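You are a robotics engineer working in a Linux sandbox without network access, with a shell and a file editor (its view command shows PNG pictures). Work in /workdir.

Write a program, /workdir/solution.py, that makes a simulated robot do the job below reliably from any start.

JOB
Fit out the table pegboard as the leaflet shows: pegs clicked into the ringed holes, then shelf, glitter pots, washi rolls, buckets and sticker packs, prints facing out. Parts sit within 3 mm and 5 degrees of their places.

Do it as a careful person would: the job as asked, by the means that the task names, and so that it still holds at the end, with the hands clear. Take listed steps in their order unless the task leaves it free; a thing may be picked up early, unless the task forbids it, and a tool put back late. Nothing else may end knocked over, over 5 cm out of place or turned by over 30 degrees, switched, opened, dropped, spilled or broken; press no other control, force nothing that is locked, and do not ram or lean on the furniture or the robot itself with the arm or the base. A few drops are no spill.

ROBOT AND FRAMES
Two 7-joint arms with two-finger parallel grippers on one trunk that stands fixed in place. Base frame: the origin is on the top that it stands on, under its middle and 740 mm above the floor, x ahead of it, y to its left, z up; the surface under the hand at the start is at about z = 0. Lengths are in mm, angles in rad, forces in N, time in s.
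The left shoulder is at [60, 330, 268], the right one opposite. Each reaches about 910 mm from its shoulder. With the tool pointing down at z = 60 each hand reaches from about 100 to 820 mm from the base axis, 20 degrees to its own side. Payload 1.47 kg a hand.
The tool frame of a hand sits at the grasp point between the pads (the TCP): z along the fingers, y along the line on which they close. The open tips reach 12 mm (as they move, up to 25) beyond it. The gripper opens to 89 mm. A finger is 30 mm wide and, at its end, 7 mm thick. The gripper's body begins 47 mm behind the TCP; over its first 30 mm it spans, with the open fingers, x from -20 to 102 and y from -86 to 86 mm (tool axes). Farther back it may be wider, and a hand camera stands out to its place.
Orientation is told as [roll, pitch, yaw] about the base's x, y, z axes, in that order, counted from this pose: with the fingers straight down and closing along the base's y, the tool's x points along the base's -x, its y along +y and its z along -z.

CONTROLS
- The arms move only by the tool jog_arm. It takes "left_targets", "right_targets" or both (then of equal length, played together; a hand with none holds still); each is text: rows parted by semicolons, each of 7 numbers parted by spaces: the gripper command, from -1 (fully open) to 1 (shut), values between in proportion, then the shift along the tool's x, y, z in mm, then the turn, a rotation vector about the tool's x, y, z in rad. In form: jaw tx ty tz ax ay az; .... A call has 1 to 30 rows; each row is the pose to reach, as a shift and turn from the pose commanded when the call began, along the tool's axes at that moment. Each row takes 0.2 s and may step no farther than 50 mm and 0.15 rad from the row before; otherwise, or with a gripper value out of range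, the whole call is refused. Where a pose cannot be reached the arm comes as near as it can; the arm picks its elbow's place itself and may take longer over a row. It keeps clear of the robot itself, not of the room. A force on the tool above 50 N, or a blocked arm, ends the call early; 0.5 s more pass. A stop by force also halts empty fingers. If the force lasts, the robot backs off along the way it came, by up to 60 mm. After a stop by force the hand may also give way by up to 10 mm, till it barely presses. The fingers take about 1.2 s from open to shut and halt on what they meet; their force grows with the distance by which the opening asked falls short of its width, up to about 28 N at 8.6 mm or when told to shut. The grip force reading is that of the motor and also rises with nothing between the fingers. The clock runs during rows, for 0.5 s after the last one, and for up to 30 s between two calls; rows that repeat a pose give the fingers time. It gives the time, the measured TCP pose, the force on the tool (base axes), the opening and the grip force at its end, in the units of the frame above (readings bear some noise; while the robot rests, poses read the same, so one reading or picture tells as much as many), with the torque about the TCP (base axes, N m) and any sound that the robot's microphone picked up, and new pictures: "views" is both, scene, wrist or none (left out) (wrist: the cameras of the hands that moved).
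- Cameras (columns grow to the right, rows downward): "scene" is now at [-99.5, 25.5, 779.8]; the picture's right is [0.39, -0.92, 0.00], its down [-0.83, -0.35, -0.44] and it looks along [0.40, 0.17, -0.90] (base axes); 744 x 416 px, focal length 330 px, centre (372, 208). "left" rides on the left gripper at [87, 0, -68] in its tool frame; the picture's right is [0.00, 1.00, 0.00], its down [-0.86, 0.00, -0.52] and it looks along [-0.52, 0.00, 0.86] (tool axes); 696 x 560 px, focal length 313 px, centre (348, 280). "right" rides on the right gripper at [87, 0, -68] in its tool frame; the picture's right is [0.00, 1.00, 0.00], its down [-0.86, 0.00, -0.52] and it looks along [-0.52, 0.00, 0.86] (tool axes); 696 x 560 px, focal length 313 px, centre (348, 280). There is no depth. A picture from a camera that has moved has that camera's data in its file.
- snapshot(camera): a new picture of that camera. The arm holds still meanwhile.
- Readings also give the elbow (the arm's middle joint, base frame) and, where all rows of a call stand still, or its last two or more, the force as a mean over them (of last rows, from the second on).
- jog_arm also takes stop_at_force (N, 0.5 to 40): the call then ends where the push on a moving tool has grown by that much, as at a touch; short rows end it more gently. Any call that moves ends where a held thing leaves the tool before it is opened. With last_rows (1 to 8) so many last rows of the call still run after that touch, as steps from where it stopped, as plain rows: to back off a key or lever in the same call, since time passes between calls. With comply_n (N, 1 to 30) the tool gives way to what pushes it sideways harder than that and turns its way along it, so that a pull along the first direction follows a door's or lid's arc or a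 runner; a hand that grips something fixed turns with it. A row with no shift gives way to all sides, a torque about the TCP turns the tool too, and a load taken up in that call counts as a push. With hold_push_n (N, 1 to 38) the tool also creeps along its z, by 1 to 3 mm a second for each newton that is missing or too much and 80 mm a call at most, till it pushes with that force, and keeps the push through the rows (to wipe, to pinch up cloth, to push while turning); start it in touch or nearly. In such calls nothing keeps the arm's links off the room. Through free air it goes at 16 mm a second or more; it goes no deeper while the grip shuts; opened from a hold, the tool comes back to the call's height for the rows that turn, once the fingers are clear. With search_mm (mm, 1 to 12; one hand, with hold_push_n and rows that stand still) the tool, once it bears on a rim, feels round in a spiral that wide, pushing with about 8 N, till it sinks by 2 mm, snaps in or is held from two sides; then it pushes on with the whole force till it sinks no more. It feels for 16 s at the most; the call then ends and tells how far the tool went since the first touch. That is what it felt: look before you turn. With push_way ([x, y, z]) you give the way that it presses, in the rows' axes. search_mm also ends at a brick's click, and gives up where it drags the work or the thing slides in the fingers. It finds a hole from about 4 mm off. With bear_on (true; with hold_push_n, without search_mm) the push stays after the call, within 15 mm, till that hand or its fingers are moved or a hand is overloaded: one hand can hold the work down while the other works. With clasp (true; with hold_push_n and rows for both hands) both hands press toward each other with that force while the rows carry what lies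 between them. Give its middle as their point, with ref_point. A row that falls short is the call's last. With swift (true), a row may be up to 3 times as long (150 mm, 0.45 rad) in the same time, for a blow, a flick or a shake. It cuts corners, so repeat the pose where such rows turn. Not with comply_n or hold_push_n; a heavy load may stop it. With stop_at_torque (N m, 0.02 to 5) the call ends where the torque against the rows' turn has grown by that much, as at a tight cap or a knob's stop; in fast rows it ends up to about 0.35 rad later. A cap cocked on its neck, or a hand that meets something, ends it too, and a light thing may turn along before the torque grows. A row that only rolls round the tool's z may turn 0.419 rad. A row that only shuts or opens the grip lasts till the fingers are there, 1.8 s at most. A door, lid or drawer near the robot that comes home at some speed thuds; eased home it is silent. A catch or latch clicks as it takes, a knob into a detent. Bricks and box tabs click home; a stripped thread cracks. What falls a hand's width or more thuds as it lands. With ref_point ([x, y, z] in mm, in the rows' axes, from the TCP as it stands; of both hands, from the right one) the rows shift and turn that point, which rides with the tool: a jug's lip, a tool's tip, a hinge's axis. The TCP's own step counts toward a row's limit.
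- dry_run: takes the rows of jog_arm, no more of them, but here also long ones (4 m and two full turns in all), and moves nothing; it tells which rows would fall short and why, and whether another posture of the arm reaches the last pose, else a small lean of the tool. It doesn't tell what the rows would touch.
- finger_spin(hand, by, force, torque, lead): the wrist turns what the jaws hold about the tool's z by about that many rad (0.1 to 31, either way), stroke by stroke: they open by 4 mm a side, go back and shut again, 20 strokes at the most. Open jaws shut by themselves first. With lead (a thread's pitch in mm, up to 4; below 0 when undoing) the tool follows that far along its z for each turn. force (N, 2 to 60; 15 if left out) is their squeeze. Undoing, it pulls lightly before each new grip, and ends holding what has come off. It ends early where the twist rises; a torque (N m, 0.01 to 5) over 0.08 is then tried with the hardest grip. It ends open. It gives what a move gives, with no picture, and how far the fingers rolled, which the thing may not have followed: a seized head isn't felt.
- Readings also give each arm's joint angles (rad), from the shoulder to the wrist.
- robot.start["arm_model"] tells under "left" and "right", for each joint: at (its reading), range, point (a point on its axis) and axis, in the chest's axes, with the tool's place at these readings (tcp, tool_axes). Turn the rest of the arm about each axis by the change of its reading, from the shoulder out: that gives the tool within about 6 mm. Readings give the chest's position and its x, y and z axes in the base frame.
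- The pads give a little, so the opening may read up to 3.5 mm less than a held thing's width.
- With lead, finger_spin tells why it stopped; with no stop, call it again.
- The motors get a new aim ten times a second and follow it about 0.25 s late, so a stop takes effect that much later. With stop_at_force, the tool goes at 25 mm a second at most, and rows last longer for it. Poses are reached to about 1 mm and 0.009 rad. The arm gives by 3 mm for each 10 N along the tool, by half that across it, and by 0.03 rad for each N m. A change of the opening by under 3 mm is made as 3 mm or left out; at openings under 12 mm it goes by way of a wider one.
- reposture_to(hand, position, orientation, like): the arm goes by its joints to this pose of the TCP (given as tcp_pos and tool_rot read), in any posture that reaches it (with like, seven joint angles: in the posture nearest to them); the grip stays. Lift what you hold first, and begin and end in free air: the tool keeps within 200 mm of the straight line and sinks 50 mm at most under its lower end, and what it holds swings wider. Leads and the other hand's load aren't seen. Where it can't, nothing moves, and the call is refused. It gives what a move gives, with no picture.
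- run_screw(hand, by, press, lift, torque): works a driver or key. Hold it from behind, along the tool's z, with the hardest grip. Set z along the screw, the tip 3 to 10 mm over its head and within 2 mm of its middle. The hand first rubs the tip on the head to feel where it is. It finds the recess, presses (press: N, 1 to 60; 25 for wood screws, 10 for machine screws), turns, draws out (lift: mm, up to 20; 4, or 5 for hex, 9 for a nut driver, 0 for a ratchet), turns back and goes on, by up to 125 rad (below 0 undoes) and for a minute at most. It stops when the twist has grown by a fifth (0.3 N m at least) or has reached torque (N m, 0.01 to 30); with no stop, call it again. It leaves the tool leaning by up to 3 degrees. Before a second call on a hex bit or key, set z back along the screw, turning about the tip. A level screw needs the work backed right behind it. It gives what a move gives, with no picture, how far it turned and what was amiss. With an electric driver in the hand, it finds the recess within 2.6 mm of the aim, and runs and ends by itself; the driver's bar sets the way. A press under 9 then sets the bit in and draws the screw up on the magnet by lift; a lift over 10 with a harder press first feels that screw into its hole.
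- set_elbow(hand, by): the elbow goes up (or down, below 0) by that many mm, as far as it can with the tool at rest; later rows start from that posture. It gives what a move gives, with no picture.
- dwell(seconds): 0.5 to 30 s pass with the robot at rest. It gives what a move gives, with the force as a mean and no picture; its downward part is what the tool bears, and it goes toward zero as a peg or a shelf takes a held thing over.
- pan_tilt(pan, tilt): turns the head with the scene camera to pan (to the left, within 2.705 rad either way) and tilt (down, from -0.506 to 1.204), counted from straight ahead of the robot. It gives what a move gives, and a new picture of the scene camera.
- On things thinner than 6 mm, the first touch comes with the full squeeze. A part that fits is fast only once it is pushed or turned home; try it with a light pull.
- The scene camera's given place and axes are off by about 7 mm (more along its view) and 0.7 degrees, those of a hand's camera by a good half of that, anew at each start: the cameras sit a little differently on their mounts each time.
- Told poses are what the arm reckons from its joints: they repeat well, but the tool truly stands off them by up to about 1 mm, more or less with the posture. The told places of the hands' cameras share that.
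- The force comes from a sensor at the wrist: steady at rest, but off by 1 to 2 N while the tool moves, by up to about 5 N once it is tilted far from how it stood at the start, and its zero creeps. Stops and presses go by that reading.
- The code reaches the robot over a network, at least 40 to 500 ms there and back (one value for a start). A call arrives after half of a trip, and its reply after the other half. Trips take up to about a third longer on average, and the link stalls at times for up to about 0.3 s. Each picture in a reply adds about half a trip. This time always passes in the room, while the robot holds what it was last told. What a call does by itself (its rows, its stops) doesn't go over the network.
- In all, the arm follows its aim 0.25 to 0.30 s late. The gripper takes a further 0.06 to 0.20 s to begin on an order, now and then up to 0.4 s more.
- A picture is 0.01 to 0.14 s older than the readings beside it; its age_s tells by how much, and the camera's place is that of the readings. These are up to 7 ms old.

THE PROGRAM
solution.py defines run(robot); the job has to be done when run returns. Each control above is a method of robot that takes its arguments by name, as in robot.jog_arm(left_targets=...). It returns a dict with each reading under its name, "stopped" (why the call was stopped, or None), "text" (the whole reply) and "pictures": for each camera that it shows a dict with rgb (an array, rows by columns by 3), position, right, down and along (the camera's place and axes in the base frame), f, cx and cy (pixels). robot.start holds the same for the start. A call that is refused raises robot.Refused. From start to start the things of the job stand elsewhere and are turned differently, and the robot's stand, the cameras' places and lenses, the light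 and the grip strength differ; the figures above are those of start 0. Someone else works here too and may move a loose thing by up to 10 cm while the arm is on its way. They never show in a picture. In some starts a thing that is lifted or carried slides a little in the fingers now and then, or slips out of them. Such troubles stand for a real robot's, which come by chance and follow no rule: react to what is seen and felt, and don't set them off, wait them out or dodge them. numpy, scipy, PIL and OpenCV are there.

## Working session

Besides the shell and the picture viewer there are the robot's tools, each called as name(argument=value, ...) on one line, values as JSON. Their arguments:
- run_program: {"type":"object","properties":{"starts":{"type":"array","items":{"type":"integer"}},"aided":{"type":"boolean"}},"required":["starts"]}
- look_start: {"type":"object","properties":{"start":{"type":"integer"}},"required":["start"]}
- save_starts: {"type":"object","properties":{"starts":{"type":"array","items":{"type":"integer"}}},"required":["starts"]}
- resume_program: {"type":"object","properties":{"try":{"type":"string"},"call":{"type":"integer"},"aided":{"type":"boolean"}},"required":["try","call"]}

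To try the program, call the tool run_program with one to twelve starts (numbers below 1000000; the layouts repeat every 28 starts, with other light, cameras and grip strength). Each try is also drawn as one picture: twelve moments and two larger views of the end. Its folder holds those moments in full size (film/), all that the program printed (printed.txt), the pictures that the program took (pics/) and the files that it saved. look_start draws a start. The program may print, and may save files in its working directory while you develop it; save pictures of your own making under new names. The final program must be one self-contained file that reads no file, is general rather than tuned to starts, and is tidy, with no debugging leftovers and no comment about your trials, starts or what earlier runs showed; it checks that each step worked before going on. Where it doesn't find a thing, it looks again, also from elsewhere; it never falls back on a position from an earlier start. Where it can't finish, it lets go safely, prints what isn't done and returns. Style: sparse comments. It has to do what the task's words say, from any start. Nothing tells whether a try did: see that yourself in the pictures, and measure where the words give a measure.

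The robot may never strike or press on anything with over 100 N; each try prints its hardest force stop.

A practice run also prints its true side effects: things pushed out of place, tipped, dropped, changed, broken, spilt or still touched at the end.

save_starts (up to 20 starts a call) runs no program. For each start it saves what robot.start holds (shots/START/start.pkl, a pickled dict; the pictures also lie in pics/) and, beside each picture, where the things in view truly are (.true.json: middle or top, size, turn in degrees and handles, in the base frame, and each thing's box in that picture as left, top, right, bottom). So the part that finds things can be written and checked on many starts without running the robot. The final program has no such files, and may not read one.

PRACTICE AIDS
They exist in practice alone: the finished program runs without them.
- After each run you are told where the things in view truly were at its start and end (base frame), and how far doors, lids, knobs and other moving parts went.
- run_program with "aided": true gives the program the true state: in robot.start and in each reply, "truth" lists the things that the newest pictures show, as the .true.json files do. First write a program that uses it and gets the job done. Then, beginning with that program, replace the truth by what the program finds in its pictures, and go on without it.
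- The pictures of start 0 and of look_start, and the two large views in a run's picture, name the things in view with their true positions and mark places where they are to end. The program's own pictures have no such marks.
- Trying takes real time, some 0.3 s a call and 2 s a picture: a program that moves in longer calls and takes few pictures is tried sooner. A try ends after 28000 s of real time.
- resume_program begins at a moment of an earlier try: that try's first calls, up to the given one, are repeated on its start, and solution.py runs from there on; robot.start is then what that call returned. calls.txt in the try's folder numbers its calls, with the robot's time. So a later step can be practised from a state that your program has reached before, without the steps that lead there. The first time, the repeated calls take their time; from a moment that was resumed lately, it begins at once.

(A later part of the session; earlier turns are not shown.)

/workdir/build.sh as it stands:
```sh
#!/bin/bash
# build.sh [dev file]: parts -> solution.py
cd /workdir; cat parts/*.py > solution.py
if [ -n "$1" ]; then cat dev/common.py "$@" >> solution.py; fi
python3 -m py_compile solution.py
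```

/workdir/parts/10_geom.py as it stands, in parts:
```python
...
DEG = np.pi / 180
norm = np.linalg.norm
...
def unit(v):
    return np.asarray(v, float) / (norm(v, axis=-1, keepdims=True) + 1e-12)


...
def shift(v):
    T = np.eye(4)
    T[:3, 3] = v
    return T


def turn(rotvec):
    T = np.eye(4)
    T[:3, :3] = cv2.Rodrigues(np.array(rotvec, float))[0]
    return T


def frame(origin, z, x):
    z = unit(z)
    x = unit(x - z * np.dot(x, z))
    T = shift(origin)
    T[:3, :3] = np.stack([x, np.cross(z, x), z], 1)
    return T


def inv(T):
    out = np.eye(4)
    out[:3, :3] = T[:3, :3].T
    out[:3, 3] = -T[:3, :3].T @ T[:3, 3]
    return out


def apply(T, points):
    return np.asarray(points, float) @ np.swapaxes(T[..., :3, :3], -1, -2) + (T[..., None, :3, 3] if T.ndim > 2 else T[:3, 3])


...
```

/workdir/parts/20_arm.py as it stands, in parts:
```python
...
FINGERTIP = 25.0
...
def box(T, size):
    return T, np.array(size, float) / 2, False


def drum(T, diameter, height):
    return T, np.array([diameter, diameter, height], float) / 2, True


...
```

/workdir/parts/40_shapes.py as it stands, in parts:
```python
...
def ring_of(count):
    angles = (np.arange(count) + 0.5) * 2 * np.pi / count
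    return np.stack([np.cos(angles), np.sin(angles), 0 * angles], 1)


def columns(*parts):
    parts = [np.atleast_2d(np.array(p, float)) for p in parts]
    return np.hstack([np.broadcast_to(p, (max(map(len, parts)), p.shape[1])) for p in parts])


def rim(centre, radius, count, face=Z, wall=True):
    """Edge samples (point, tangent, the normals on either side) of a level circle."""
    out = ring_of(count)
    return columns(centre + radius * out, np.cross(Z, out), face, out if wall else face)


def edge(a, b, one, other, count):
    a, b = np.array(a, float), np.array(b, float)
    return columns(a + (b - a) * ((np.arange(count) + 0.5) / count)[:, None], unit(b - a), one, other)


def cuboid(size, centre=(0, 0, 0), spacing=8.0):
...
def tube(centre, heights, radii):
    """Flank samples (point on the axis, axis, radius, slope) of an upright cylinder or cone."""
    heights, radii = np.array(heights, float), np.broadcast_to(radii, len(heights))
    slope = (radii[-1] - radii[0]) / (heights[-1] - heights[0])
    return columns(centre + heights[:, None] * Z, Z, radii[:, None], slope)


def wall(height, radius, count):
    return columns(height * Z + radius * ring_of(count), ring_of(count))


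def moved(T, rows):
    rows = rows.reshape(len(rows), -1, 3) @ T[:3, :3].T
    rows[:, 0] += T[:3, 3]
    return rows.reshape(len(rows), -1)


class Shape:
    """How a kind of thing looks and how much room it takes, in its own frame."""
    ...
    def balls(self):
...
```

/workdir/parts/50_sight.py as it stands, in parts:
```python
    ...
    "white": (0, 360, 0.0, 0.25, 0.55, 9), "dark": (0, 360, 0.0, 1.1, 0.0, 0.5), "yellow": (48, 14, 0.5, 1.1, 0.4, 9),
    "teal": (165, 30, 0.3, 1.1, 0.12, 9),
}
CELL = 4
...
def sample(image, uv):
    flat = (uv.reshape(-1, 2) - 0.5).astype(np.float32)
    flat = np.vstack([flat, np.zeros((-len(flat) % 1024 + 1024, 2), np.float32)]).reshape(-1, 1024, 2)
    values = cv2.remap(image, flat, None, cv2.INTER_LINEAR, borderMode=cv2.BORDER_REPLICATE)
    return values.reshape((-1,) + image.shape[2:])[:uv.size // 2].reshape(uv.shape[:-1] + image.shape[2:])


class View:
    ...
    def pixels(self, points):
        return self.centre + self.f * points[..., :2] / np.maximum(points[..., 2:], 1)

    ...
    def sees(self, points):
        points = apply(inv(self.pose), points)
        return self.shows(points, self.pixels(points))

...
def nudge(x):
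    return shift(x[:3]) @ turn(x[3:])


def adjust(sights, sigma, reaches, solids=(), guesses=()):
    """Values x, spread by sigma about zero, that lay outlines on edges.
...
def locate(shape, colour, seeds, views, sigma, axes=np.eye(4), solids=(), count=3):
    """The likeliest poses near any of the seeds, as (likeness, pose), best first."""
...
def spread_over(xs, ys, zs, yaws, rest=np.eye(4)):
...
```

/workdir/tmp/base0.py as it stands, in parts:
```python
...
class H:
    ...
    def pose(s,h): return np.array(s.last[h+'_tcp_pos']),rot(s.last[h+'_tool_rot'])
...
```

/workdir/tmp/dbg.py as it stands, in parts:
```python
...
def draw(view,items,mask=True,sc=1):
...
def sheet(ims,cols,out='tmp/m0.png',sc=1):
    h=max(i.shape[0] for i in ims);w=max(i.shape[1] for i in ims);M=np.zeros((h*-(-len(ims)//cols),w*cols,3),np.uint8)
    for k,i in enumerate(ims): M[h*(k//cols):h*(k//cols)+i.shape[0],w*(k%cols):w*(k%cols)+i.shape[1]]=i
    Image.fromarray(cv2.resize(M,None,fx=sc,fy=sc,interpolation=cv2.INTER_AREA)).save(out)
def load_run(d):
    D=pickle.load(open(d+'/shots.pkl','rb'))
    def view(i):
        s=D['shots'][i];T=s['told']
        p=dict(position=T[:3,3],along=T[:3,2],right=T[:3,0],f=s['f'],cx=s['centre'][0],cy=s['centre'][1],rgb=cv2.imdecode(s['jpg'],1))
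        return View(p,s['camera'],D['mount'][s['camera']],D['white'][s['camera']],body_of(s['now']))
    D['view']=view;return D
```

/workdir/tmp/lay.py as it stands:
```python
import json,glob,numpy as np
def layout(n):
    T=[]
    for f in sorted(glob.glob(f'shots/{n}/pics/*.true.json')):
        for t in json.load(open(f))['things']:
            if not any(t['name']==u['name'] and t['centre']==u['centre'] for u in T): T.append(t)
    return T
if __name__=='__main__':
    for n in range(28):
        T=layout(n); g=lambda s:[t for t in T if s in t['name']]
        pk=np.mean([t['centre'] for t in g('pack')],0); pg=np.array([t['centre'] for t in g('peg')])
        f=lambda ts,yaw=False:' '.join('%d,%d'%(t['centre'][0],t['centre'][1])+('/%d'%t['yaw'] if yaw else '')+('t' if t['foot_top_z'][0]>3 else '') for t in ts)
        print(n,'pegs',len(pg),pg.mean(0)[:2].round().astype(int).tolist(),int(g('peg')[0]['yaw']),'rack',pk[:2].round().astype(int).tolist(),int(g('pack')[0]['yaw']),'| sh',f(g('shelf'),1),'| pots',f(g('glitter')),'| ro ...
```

View /workdir/tmp/m0.png

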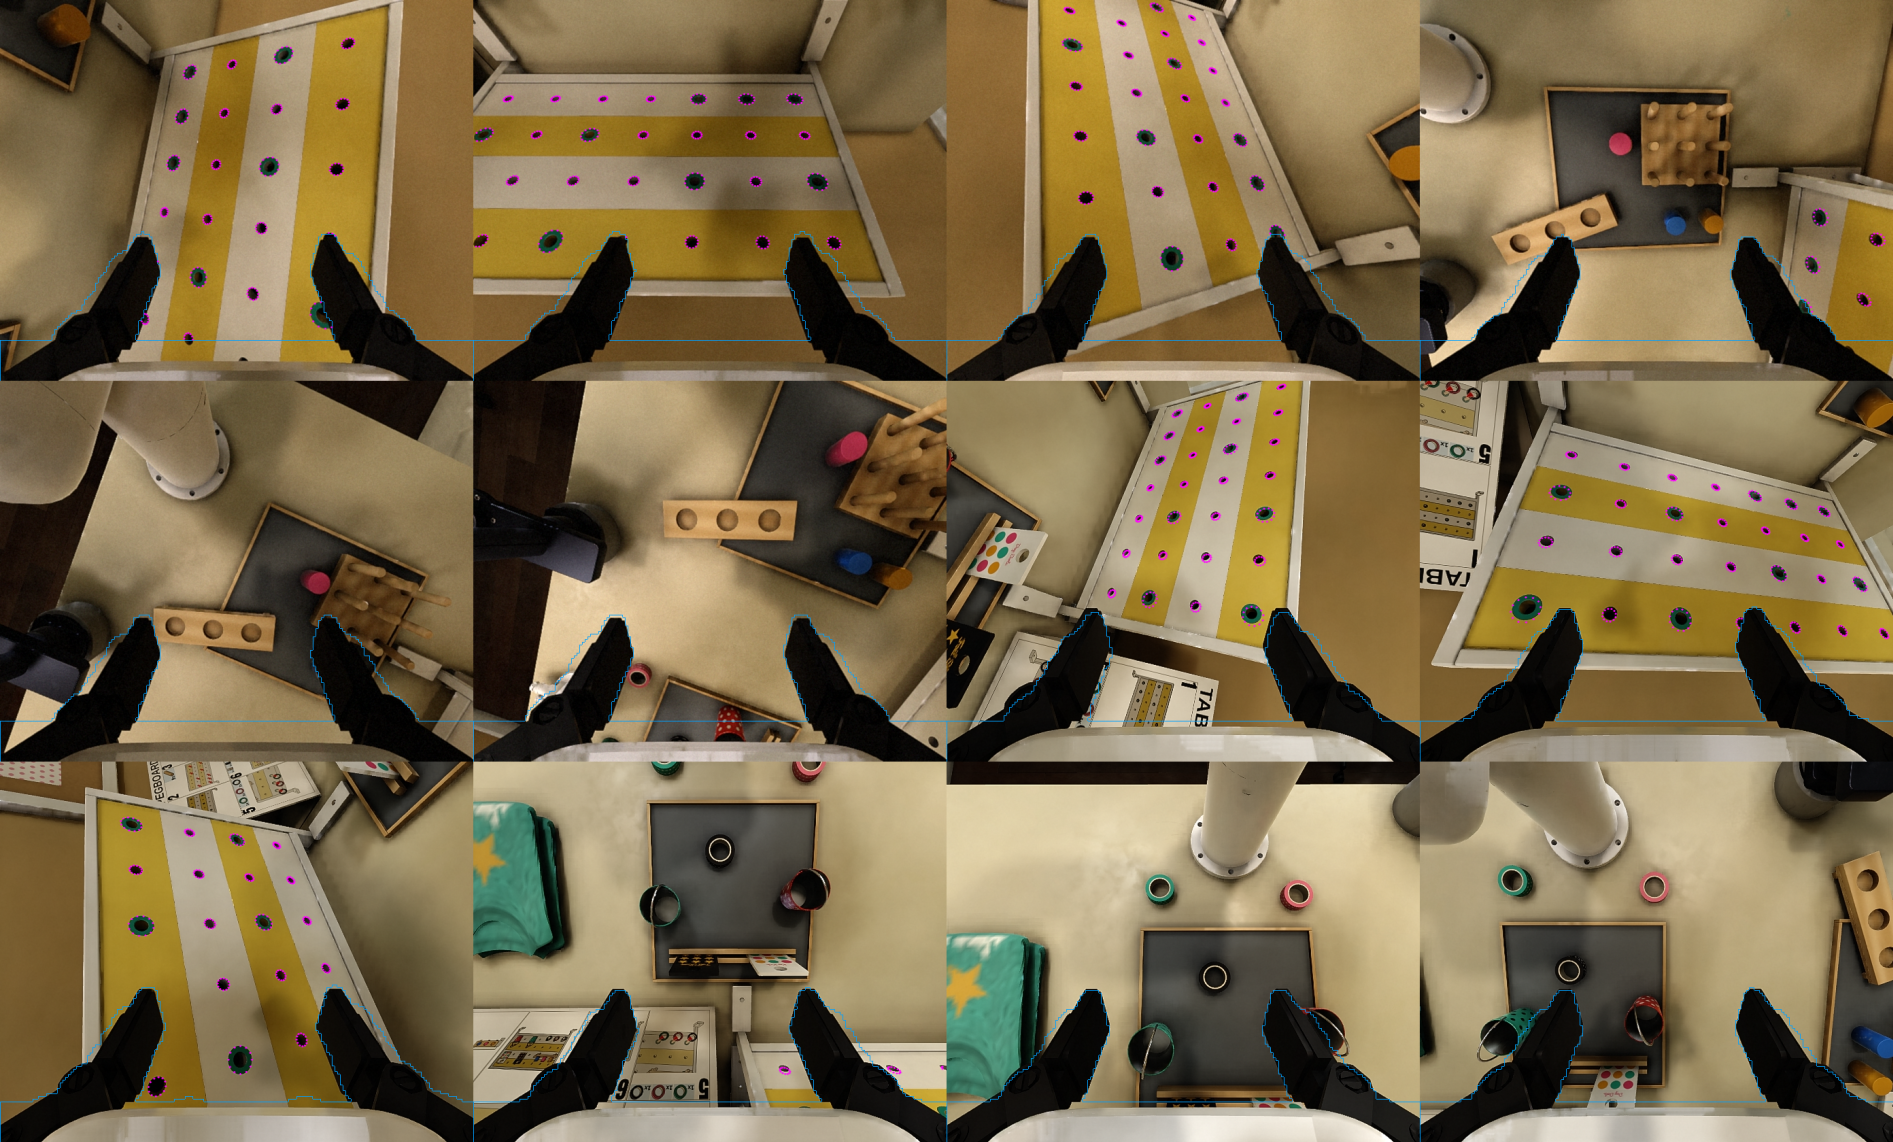

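```bash
cd /workdir && cat > tmp/t.py <<'E'
from dbg import *
from lay import layout
def rect_top(a,b,n=16):
    c=[(a/2,b/2,0),(-a/2,b/2,0),(-a/2,-b/2,0),(a/2,-b/2,0)]
    return np.vstack([edge(c[i-1],c[i],Z,Z,n) for i in range(4)])
def sfit(shape,pose,views,sig,reaches=(8,5,3,2,1.2,.8)):
    ch=lambda x: pose@nudge(np.r_[x[:3],0,0,x[3]])@np.diag([1+x[4],1+x[5],1,1])
    x=adjust([(v,shape,lambda x,v=v:inv(v.pose)@ch(x)) for v in views],sig,reaches); return ch(x),x
def show(name,T,a,b): print(name,T[:3,3],round(np.degrees(np.arctan2(T[1,0],T[0,0])),1),(norm(T[:3,:2],axis=0)*(a,b)).round(1))
ims=[]
for n,d,li,ri in ((2,'runs/012_start2',(4,5,6),(10,11,12)),(19,'runs/012_start19',(4,5,6),(10,))):
    D=load_run(d);L=layout(n);lv=[D['view'](i) for i in li];rv=[D['view'](i) for i in ri]
    pg=[t for t in L if 'peg' in t['name']];yaw=np.radians(pg[0]['yaw']-90)
    c=np.array(pg[4]['centre'],float);B=shift((c[0],c[1],28))@turn(Z*yaw)
    T,x=sfit(Shape([rect_top(115,115)],{}),B,lv,(3,3,5,.02,.05,.05));show('block',T,115,115);items=[(Shape([rect_top(115,115)],{}),T)]
    S=Shape([rect_top(270,252),rect_top(262,244)],{'dark':columns(np.array(list(itertools.product((-120,-60,0,60,120),(-110,-55,0,55,110),[-5.]))),Z)})
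    s=spread_over(np.arange(250,420,5),np.arange(-100,101,5)+c[1]-50,[12],np.arange(-20,21,3)*DEG)
    P=locate(S,None,s,lv,(4,4,2,.001,.001,.03))[0][1]
    T,x=sfit(S,P,lv,(5,5,5,.03,.05,.05),(12,8,5,3,2,1.2,.8));show('left tray',T,270,252);items.append((S,T))
    pk=np.mean([t['centre'] for t in L if 'pack' in t['name']],0)
    s=spread_over(np.arange(250,420,5),np.arange(-50,51,5)+pk[1],[12],np.arange(-20,21,3)*DEG)
    P=locate(S,None,s,rv,(4,4,2,.001,.001,.03))[0][1]
    T,x=sfit(S,P,rv,(5,5,5 if n==2 else .1,.03,.05,.05),(12,8,5,3,2,1.2,.8));show('right tray',T,270,252);items.append((S,T))
    R=Shape([rect_top(22,200),rect_top(8,200)],{})
    T,x=sfit(R,shift((pk[0]-3,pk[1],26)),rv,(3,3,5,.02,.1,.05));show('rack',T,22,200);items.append((R,T))
    for t in L:
        if 'bucket' in t['name']:
            S=Shape([rim(0*Z,25.5,36,wall=False)],{});T,x=sfit(S,shift(t['centre'][:2]+[72]),rv,(1,1,5,.001,.03,.03),(5,3,2,1,.8));show('rim',T,51,51);print(t['centre']);items.append((S,T))
    if n==2: ims+=[draw(lv[0],items,0,2)[200:900,300:1000],draw(rv[0],items,0,2)[50:750,420:1120]]
sheet(ims,2)
E
python3 tmp/t.py; P=runs/012_start2/pics; ls $P | grep png | tr '\n' ' '
```

```text
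block [400.43 233.69  22.37] 0.2 [120.8 120.5]
left tray [342.74 188.59   8.86] 0.1 [274.9 258.9]
right tray [ 343.78 -339.52   14.19] -0.2 [268.9 249.8]
rack [ 444.74 -339.94   19.42] -0.1 [ 15.9 199.3]
rim [ 364.97 -443.38   62.25] -0.0 [52.  51.9]
[366.0, -443.0, 54.0]
rim [ 344.97 -241.81   62.4 ] -0.0 [52.  51.5]
[345.0, -242.0, 54.0]
block [348.56 677.98  24.04] 3.6 [120.1 119.8]
left tray [291.42 631.46  11.06] 3.6 [269.8 253.9]
right tray [299.88 128.26  13.75] 0.4 [272.  256.3]
rack [396.87 128.9   25.01] 0.5 [ 23.6 197.9]
rim [329.62  38.56  69.63] 0.0 [50.2 51.2]
[329.0, 38.0, 54.0]
rim [280.24 218.37  65.47] -0.0 [50.7 51.6]
[279.0, 219.0, 54.0]
000_left.png 000_right.png 000_scene.png 018_left.png 027_left.png 036_left.png 041_left.png 044_left.png 048_left.png 058_right.png 065_right.png 074_right.png 079_right.png 081_right.png 087_right.png 
```

View /workdir/tmp/m0.png

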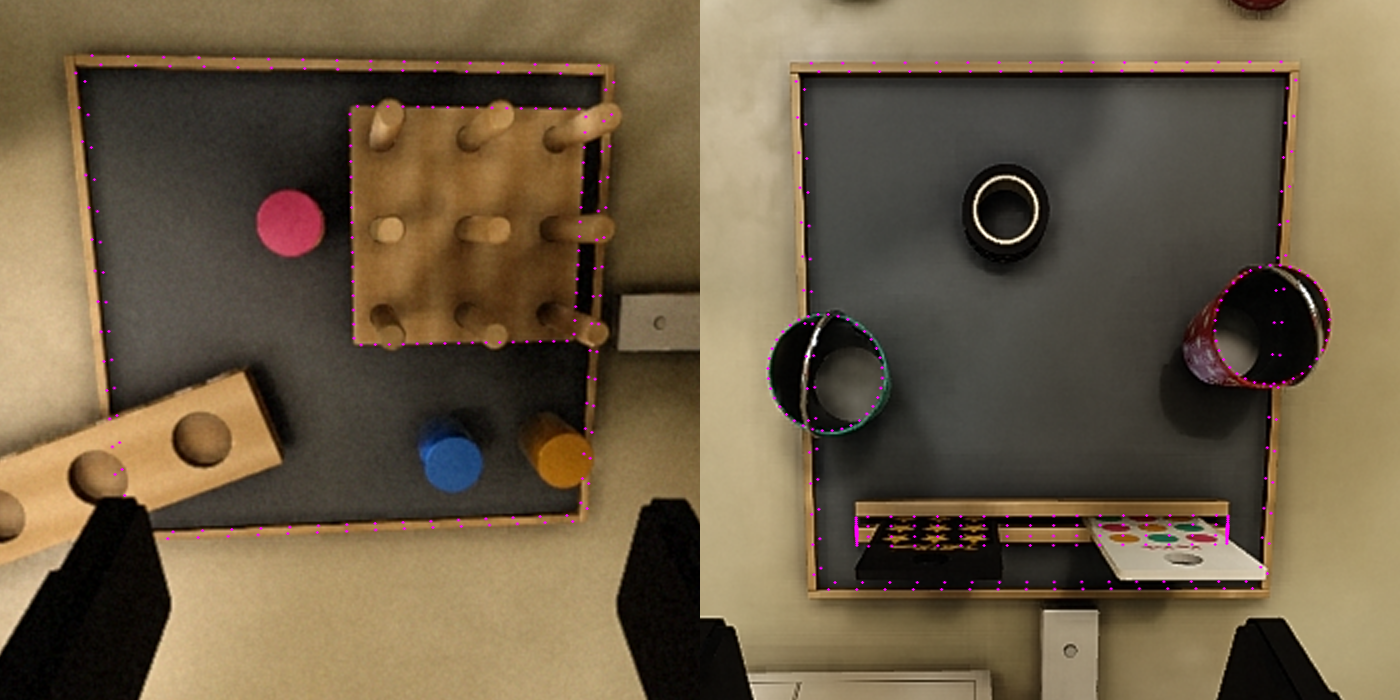

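```bash
cd /workdir
cat > parts/45_kinds.py <<'E'
Grasp = namedtuple("Grasp", "pose width gape cost")
DOWN = frame((0, 0, 0), -Z, X)
ON_SIDE, OVER = turn(Y * np.pi / 2), turn(X * np.pi)


def spins(count):
    return np.array([turn(Z * 2 * np.pi * k / count) for k in range(count)])


def grasps(points, tilts, bite, width, gape, cost=0.0, turns=(0, 180), axes=np.eye(4)):
    """The tool comes down the z of axes, tilted about the line on which it closes; its tips pass each point by bite."""
    tip = np.interp(width, [40, 58, 75], [FINGERTIP, 22, 17.5])
    return [Grasp(shift(p) @ axes @ turn(Z * a * DEG) @ turn(Y * t * DEG) @ DOWN @ shift((bite - tip) * Z), width, gape, cost)
            for p, t, a in itertools.product(points, tilts, turns)]


def both(*values):
    return [s * v for v in values for s in (1, -1)]


def resting(height, pose=np.eye(4), yaws=1, period=360):
    return [turn(Z * k * period / yaws * DEG) @ shift(height * Z) @ pose for k in range(yaws)]


class Kind(Shape):
    """A shape that can be handled: its grasps, its like poses, the ways it can rest and its way onto the board."""

    def __init__(self, edges, patches, solids, tubes=(), **handling):
        super().__init__(edges, patches, solids, tubes)
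        self.load = self.balls()
        self.grasps, self.twins, self.rests, self.falls, self.entry, self.lift = (
            handling[key] for key in ("grasps", "twins", "rests", "falls", "entry", "lift"))


def points_on(xs, ys, zs, normal):
    return columns(np.array(list(itertools.product(xs, ys, zs)), float), normal)


def rectangle(length, width, height, count):
    corners = [(a * length / 2, b * width / 2, height) for a, b in ((1, 1), (-1, 1), (-1, -1), (1, -1))]
    return np.vstack([edge(corners[i - 1], corners[i], Z, Z, count) for i in range(4)])


def handle(count):
    angles = np.linspace(0.2, np.pi - 0.2, count)
    centres = np.stack([28 * np.cos(angles), 0 * angles, 10 + 36.5 * np.sin(angles)], 1)
    return columns(centres, unit(np.stack([-28 * np.sin(angles), 0 * angles, 36.5 * np.cos(angles)], 1)), 1.5, 0)


TRAY_FLOOR, TRAY_INSIDE = 6.0, np.array([135.0, 125.0])
TRAY = Shape([rectangle(270, 250, 12.5, 16), rectangle(278, 258, 12.5, 8)],
             {"grey": points_on((-122, -60, 0, 60, 122), (-112, -55, 0, 55, 112), [TRAY_FLOOR], Z),
              "bare": np.vstack([points_on(both(149), (-90, 0, 90), [0], Z), points_on((-90, 0, 90), both(139), [0], Z)])},
             [box(shift((x, 0, 6)), (5, 259, 13.5)) for x in both(137)] + [box(shift((0, y, 6)), (279, 5, 13.5)) for y in both(127)])
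SOCKETS = points_on((-45, 0, 45), (-45, 0, 45), [0], Z)[:, :3]
BLOCK = Shape([rectangle(120, 120, 17, 14)],
              {"wood": points_on(both(22, 55), both(22, 55), [17], Z),
               "grey": np.vstack([points_on(both(68), (-30, 0, 30), [17], Z), points_on((-30, 0, 30), both(68), [17], Z)])},
              [box(shift(8.5 * Z), (120, 120, 18))])

PEG = Kind(
    [rim(s * 42.5 * Z, 5.5, 8, s * Z) for s in (1, -1)],
    {"own": np.vstack([wall(h, 6, 6) for h in (-36, -18, 0, 18, 36)])},
    [drum(np.eye(4), 12, 85)], [tube(0 * Z, np.linspace(-38, 38, 16), 6)],
    grasps=grasps([22.5 * Z], both(25), 17, 12, 28, 0, [0]) + grasps([22.5 * Z], both(15, 35), 17, 12, 28, 0.3, [0]),
    twins=spins(24), rests=[], falls=resting(6, ON_SIDE, 24, 180) + resting(42.5),
    entry=[(-34, 0, 0)], lift=95)

POT = Kind(
    [rim(22 * Z, 15, 24), rim(-22 * Z, 15, 16, -Z)],
    {"own": np.vstack([columns(s * 22 * Z + 9 * ring_of(5), s * Z) for s in (1, -1)] + [wall(h, 15, 8) for h in (-10, 12)])},
    [drum(np.eye(4), 30, 44)], [tube(0 * Z, np.linspace(-18, 18, 7), 15)],
    grasps=grasps([9 * Z], both(35), 10, 30, 43, 0, [0]) + grasps([9 * Z], both(22, 50), 10, 30, 43, 0.3, [0]),
    twins=spins(24), rests=resting(22), falls=resting(15, ON_SIDE, 18, 180),
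    entry=[(-25, 0, 30), (0, 0, 15)], lift=60)

ROLL = Kind(
    [rim(s * 7.5 * Z, r, n, s * Z, r > 20) for s in (1, -1) for r, n in ((22, 24), (16.3, 16), (14.5, 16))],
    {"own": np.vstack([columns(s * 7.5 * Z + 19.3 * ring_of(10), s * Z) for s in (1, -1)] + [wall(0, 22, 10)]),
     "core": np.vstack([columns(s * 7.5 * Z + 15.4 * ring_of(12), s * Z) for s in (1, -1)])},
    [drum(np.eye(4), 44, 15)], [tube(0 * Z, (-3, 3), 22)],
    grasps=grasps([0 * Z], [0], 4.5, 44, 56, 0, [0]) + grasps([0 * Z], both(12), 3, 44, 56, 0.1, [0])
    + grasps([0 * Z], both(24), 1, 44, 56, 0.8, [0]),
    twins=np.vstack([spins(24), OVER @ spins(24)]), rests=resting(7.5), falls=resting(22, ON_SIDE, 12, 180),
    entry=[(-48, 0, 8.5), (0, 0, 6)], lift=55)

BUCKET = Kind(
    [rim(10 * Z, 25.5, 28, wall=False), rim(-48 * Z, 20, 16, -Z)],
    {"own": np.vstack([wall(h, r, 10) for h, r in ((-32, 21.5), (-15, 23), (2, 24.7))])},
    [drum(shift(-19 * Z), 51, 58), box(shift(29 * Z), (59, 5, 38))], [tube(0 * Z, np.linspace(-42, 4, 8), np.linspace(20.5, 25, 8)), handle(15)],
    grasps=[g._replace(cost=abs(a) / 40 + abs(abs(t) - 55) / 40) for a in (0, *both(15, 30, 45)) for t in both(40, 55, 68)
            for g in grasps([-12 * Z], [t], 11, 48, 70, 0, [90 + a])],
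    twins=spins(2), rests=resting(48, yaws=12, period=180), falls=[],
    entry=[(-50, 0, 12), (0, 0, 12)], lift=60)

PACK = Kind(
    [cuboid((62, 4, 95), spacing=6)] + [moved(shift((0, s * 2, 33)) @ turn(-X * s * np.pi / 2), rim(0 * Z, 8.5, 12, wall=False)) for s in (1, -1)],
    {"own": np.vstack([points_on(both(16, 27), [2 * s], (42, 34, 26), s * Y) for s in (1, -1)]
                      + [points_on(both(28.5), [2 * s], (10, -10), s * Y) for s in (1, -1)])},
    [box(np.eye(4), (62, 4, 95))],
    grasps=grasps([(x, 0, 39.5) for x in both(24)], [0], 7, 4, 18) + grasps([(x, 0, 39.5) for x in both(24)], both(12), 6, 4, 18, 0.3),
    twins=spins(1), rests=[T for lean in (0, 7) for T in resting(47.5, turn(X * lean * DEG), 36)], falls=[],
    entry=[(-55, 0, 2.5), (0, 0, 2.5)], lift=45)

SHELF = Kind(
    [cuboid((190, 54, 15), (0, 0, 4))] + [rim((x, 0, 11.5), 16, 20, wall=False) for x in (-60, 0, 60)],
    {"own": np.vstack([points_on(both(30, 86), (-19, 0, 19), [11.5], Z), points_on((-60, 0, 60), both(22), [11.5], Z)]
                      + [points_on(both(20, 55, 85), [27 * s], [4], s * Y) for s in (1, -1)])},
    [box(shift(4 * Z), (190, 54, 15))] + [box(shift((x, 0, -7.5)), (10, 54, 8)) for x in both(83)],
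    grasps=grasps([(x, 0, 4) for x in both(42)], [0, *both(18, 34)], 4.5, 54, 70, turns=[0, 180])
    + [g._replace(cost=abs(t) / 50 + abs(x) / 60) for x in (0, *both(25)) for t in (0, *both(18, 36, 52))
       for g in grasps([(x, 16, 4)], [t], 11, 15, 34, axes=turn(-X * np.pi / 2))],
    twins=spins(2), rests=resting(11.5, yaws=24, period=180), falls=[],
    entry=[(-60, 0, 16), (0, 0, 14)], lift=60)



E
python3 - <<'E'
s=open('/workdir/parts/50_sight.py').read()
s=s.replace('''    "teal": (165, 30, 0.3, 1.1, 0.12, 9),
''','''    "teal": (165, 30, 0.3, 1.1, 0.12, 9), "grey": (0, 360, 0.0, 0.45, 0.0, 0.6), "bare": (45, 45, 0.0, 0.7, 0.55, 9),
    "wood": (32, 10, 0.25, 0.7, 0.45, 9), "core": (0, 360, 0.0, 0.35, 0.6, 9), "gold": (38, 12, 0.72, 1.1, 0.3, 9),
    "pink": (338, 16, 0.25, 1.1, 0.3, 9), "blue": (218, 20, 0.5, 1.1, 0.2, 9), "black": (0, 360, 0.0, 1.1, 0.0, 0.2),
    "red": (2, 14, 0.45, 1.1, 0.15, 9),
''')
open('/workdir/parts/50_sight.py','w').write(s)
E
./build.sh; cat >> tmp/dbg.py <<'E'
def kind_of(t):
    n=t['name']
    k=PEG if 'peg' in n else POT if 'glitter' in n else ROLL if 'roll' in n else BUCKET if 'bucket' in n else PACK if 'pack' in n else SHELF
    c={'beech':'wood','pot':'wood','star':'black','dot':'white'}.get(n.split()[0],n.split()[0])
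    T=shift(np.array(t['centre'],float)-(0,0,.5 if k in(PEG,ROLL) else 0))@turn(Z*t['yaw']*DEG)
    if k is PACK: T=T@turn(-X*t['tilt']*DEG)
    return k,c,T
E
cat > tmp/t.py <<'E'
from dbg import *
from lay import layout
import collections
H=collections.defaultdict(list);ims=[]
for n,d in ((2,'runs/012_start2'),(19,'runs/012_start19')):
    D=load_run(d);L=layout(n)
    for i,s in enumerate(D['shots']):
        if s['tag']!='table': continue
        v=D['view'](i);items=[]
        for t in L:
            k,c,T=kind_of(t);items.append((k,T))
            for name,rows in k.patches.items():
                P=apply(T,rows[:,:3]);ok=v.sees(P)&((rows[:,3:]@T[:3,:3].T*unit(P-v.pose[:3,3])).sum(1)<-.25)
                if ok.sum()>2: H[t['name'],name].append(np.median(sample(v.hsv,v.pixels(apply(inv(v.pose),P[ok]))),0))
        if (n,i) in ((2,6),(2,11),(2,12),(19,5)): ims.append(draw(v,items,0,2)[100:900,250:1200])
        P=apply(D['board'],points_on((-100,-200),(-60,0,60),[-100],Z)[:,:3]);ok=v.sees(P)
        if ok.any(): H['table',''].append(np.median(sample(v.hsv,v.pixels(apply(inv(v.pose),P[ok]))),0))
for k,v in H.items(): v=np.array(v);print(k,len(v),v.min(0),np.median(v,0),v.max(0))
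sheet(ims,2)
E
python3 tmp/t.py
```

```text
('pot shelf', 'own') 7 [34.93  0.31  0.89] [35.25  0.39  1.06] [37.55  0.48  1.24]
('gold glitter pot', 'own') 5 [35.67  0.89  0.64] [38.18  0.92  0.81] [39.36  0.93  0.94]
('pink glitter pot', 'own') 5 [334.85   0.6    0.79] [337.41   0.68   1.02] [339.6    0.72   1.22]
('blue glitter pot', 'own') 5 [218.8    0.8    0.64] [219.22   0.84   1.  ] [221.96   0.86   1.05]
('table', '') 9 [43.34  0.15  0.8 ] [47.62  0.17  1.01] [51.3   0.25  1.13]
('beech peg', 'own') 16 [32.82  0.37  0.43] [34.41  0.58  0.62] [37.05  0.67  0.95]
('pink dotted washi roll', 'own') 5 [310.33   0.45   0.81] [344.84   0.47   0.88] [348.79   0.55   1.24]
('pink dotted washi roll', 'core') 5 [40.11  0.15  0.53] [293.91   0.25   0.84] [340.1    0.28   1.18]
('red mini bucket', 'own') 4 [3.32 0.48 0.38] [6.02 0.59 0.56] [138.83   0.66   0.65]
('black dotted washi roll', 'own') 4 [22.4   0.13  0.08] [33.08  0.21  0.1 ] [73.63  0.37  0.11]
('black dotted washi roll', 'core') 4 [35.37  0.03  0.58] [74.27  0.06  0.71] [203.92   0.08   0.95]
('star sticker pack', 'own') 2 [26.74  0.22  0.02] [59.14  0.26  0.04] [91.54  0.31  0.07]
('dot sticker pack', 'own') 3 [29.14  0.06  0.79] [214.81   0.07   0.96] [218.48   0.11   1.12]
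('teal mini bucket', 'own') 1 [171.81   0.78   0.59] [171.81   0.78   0.59] [171.81   0.78   0.59]
('teal dotted washi roll', 'own') 1 [164.28   0.58   0.61] [164.28   0.58   0.61] [164.28   0.58   0.61]
('teal dotted washi roll', 'core') 1 [156.13   0.3    0.67] [156.13   0.3    0.67] [156.13   0.3    0.67]
```

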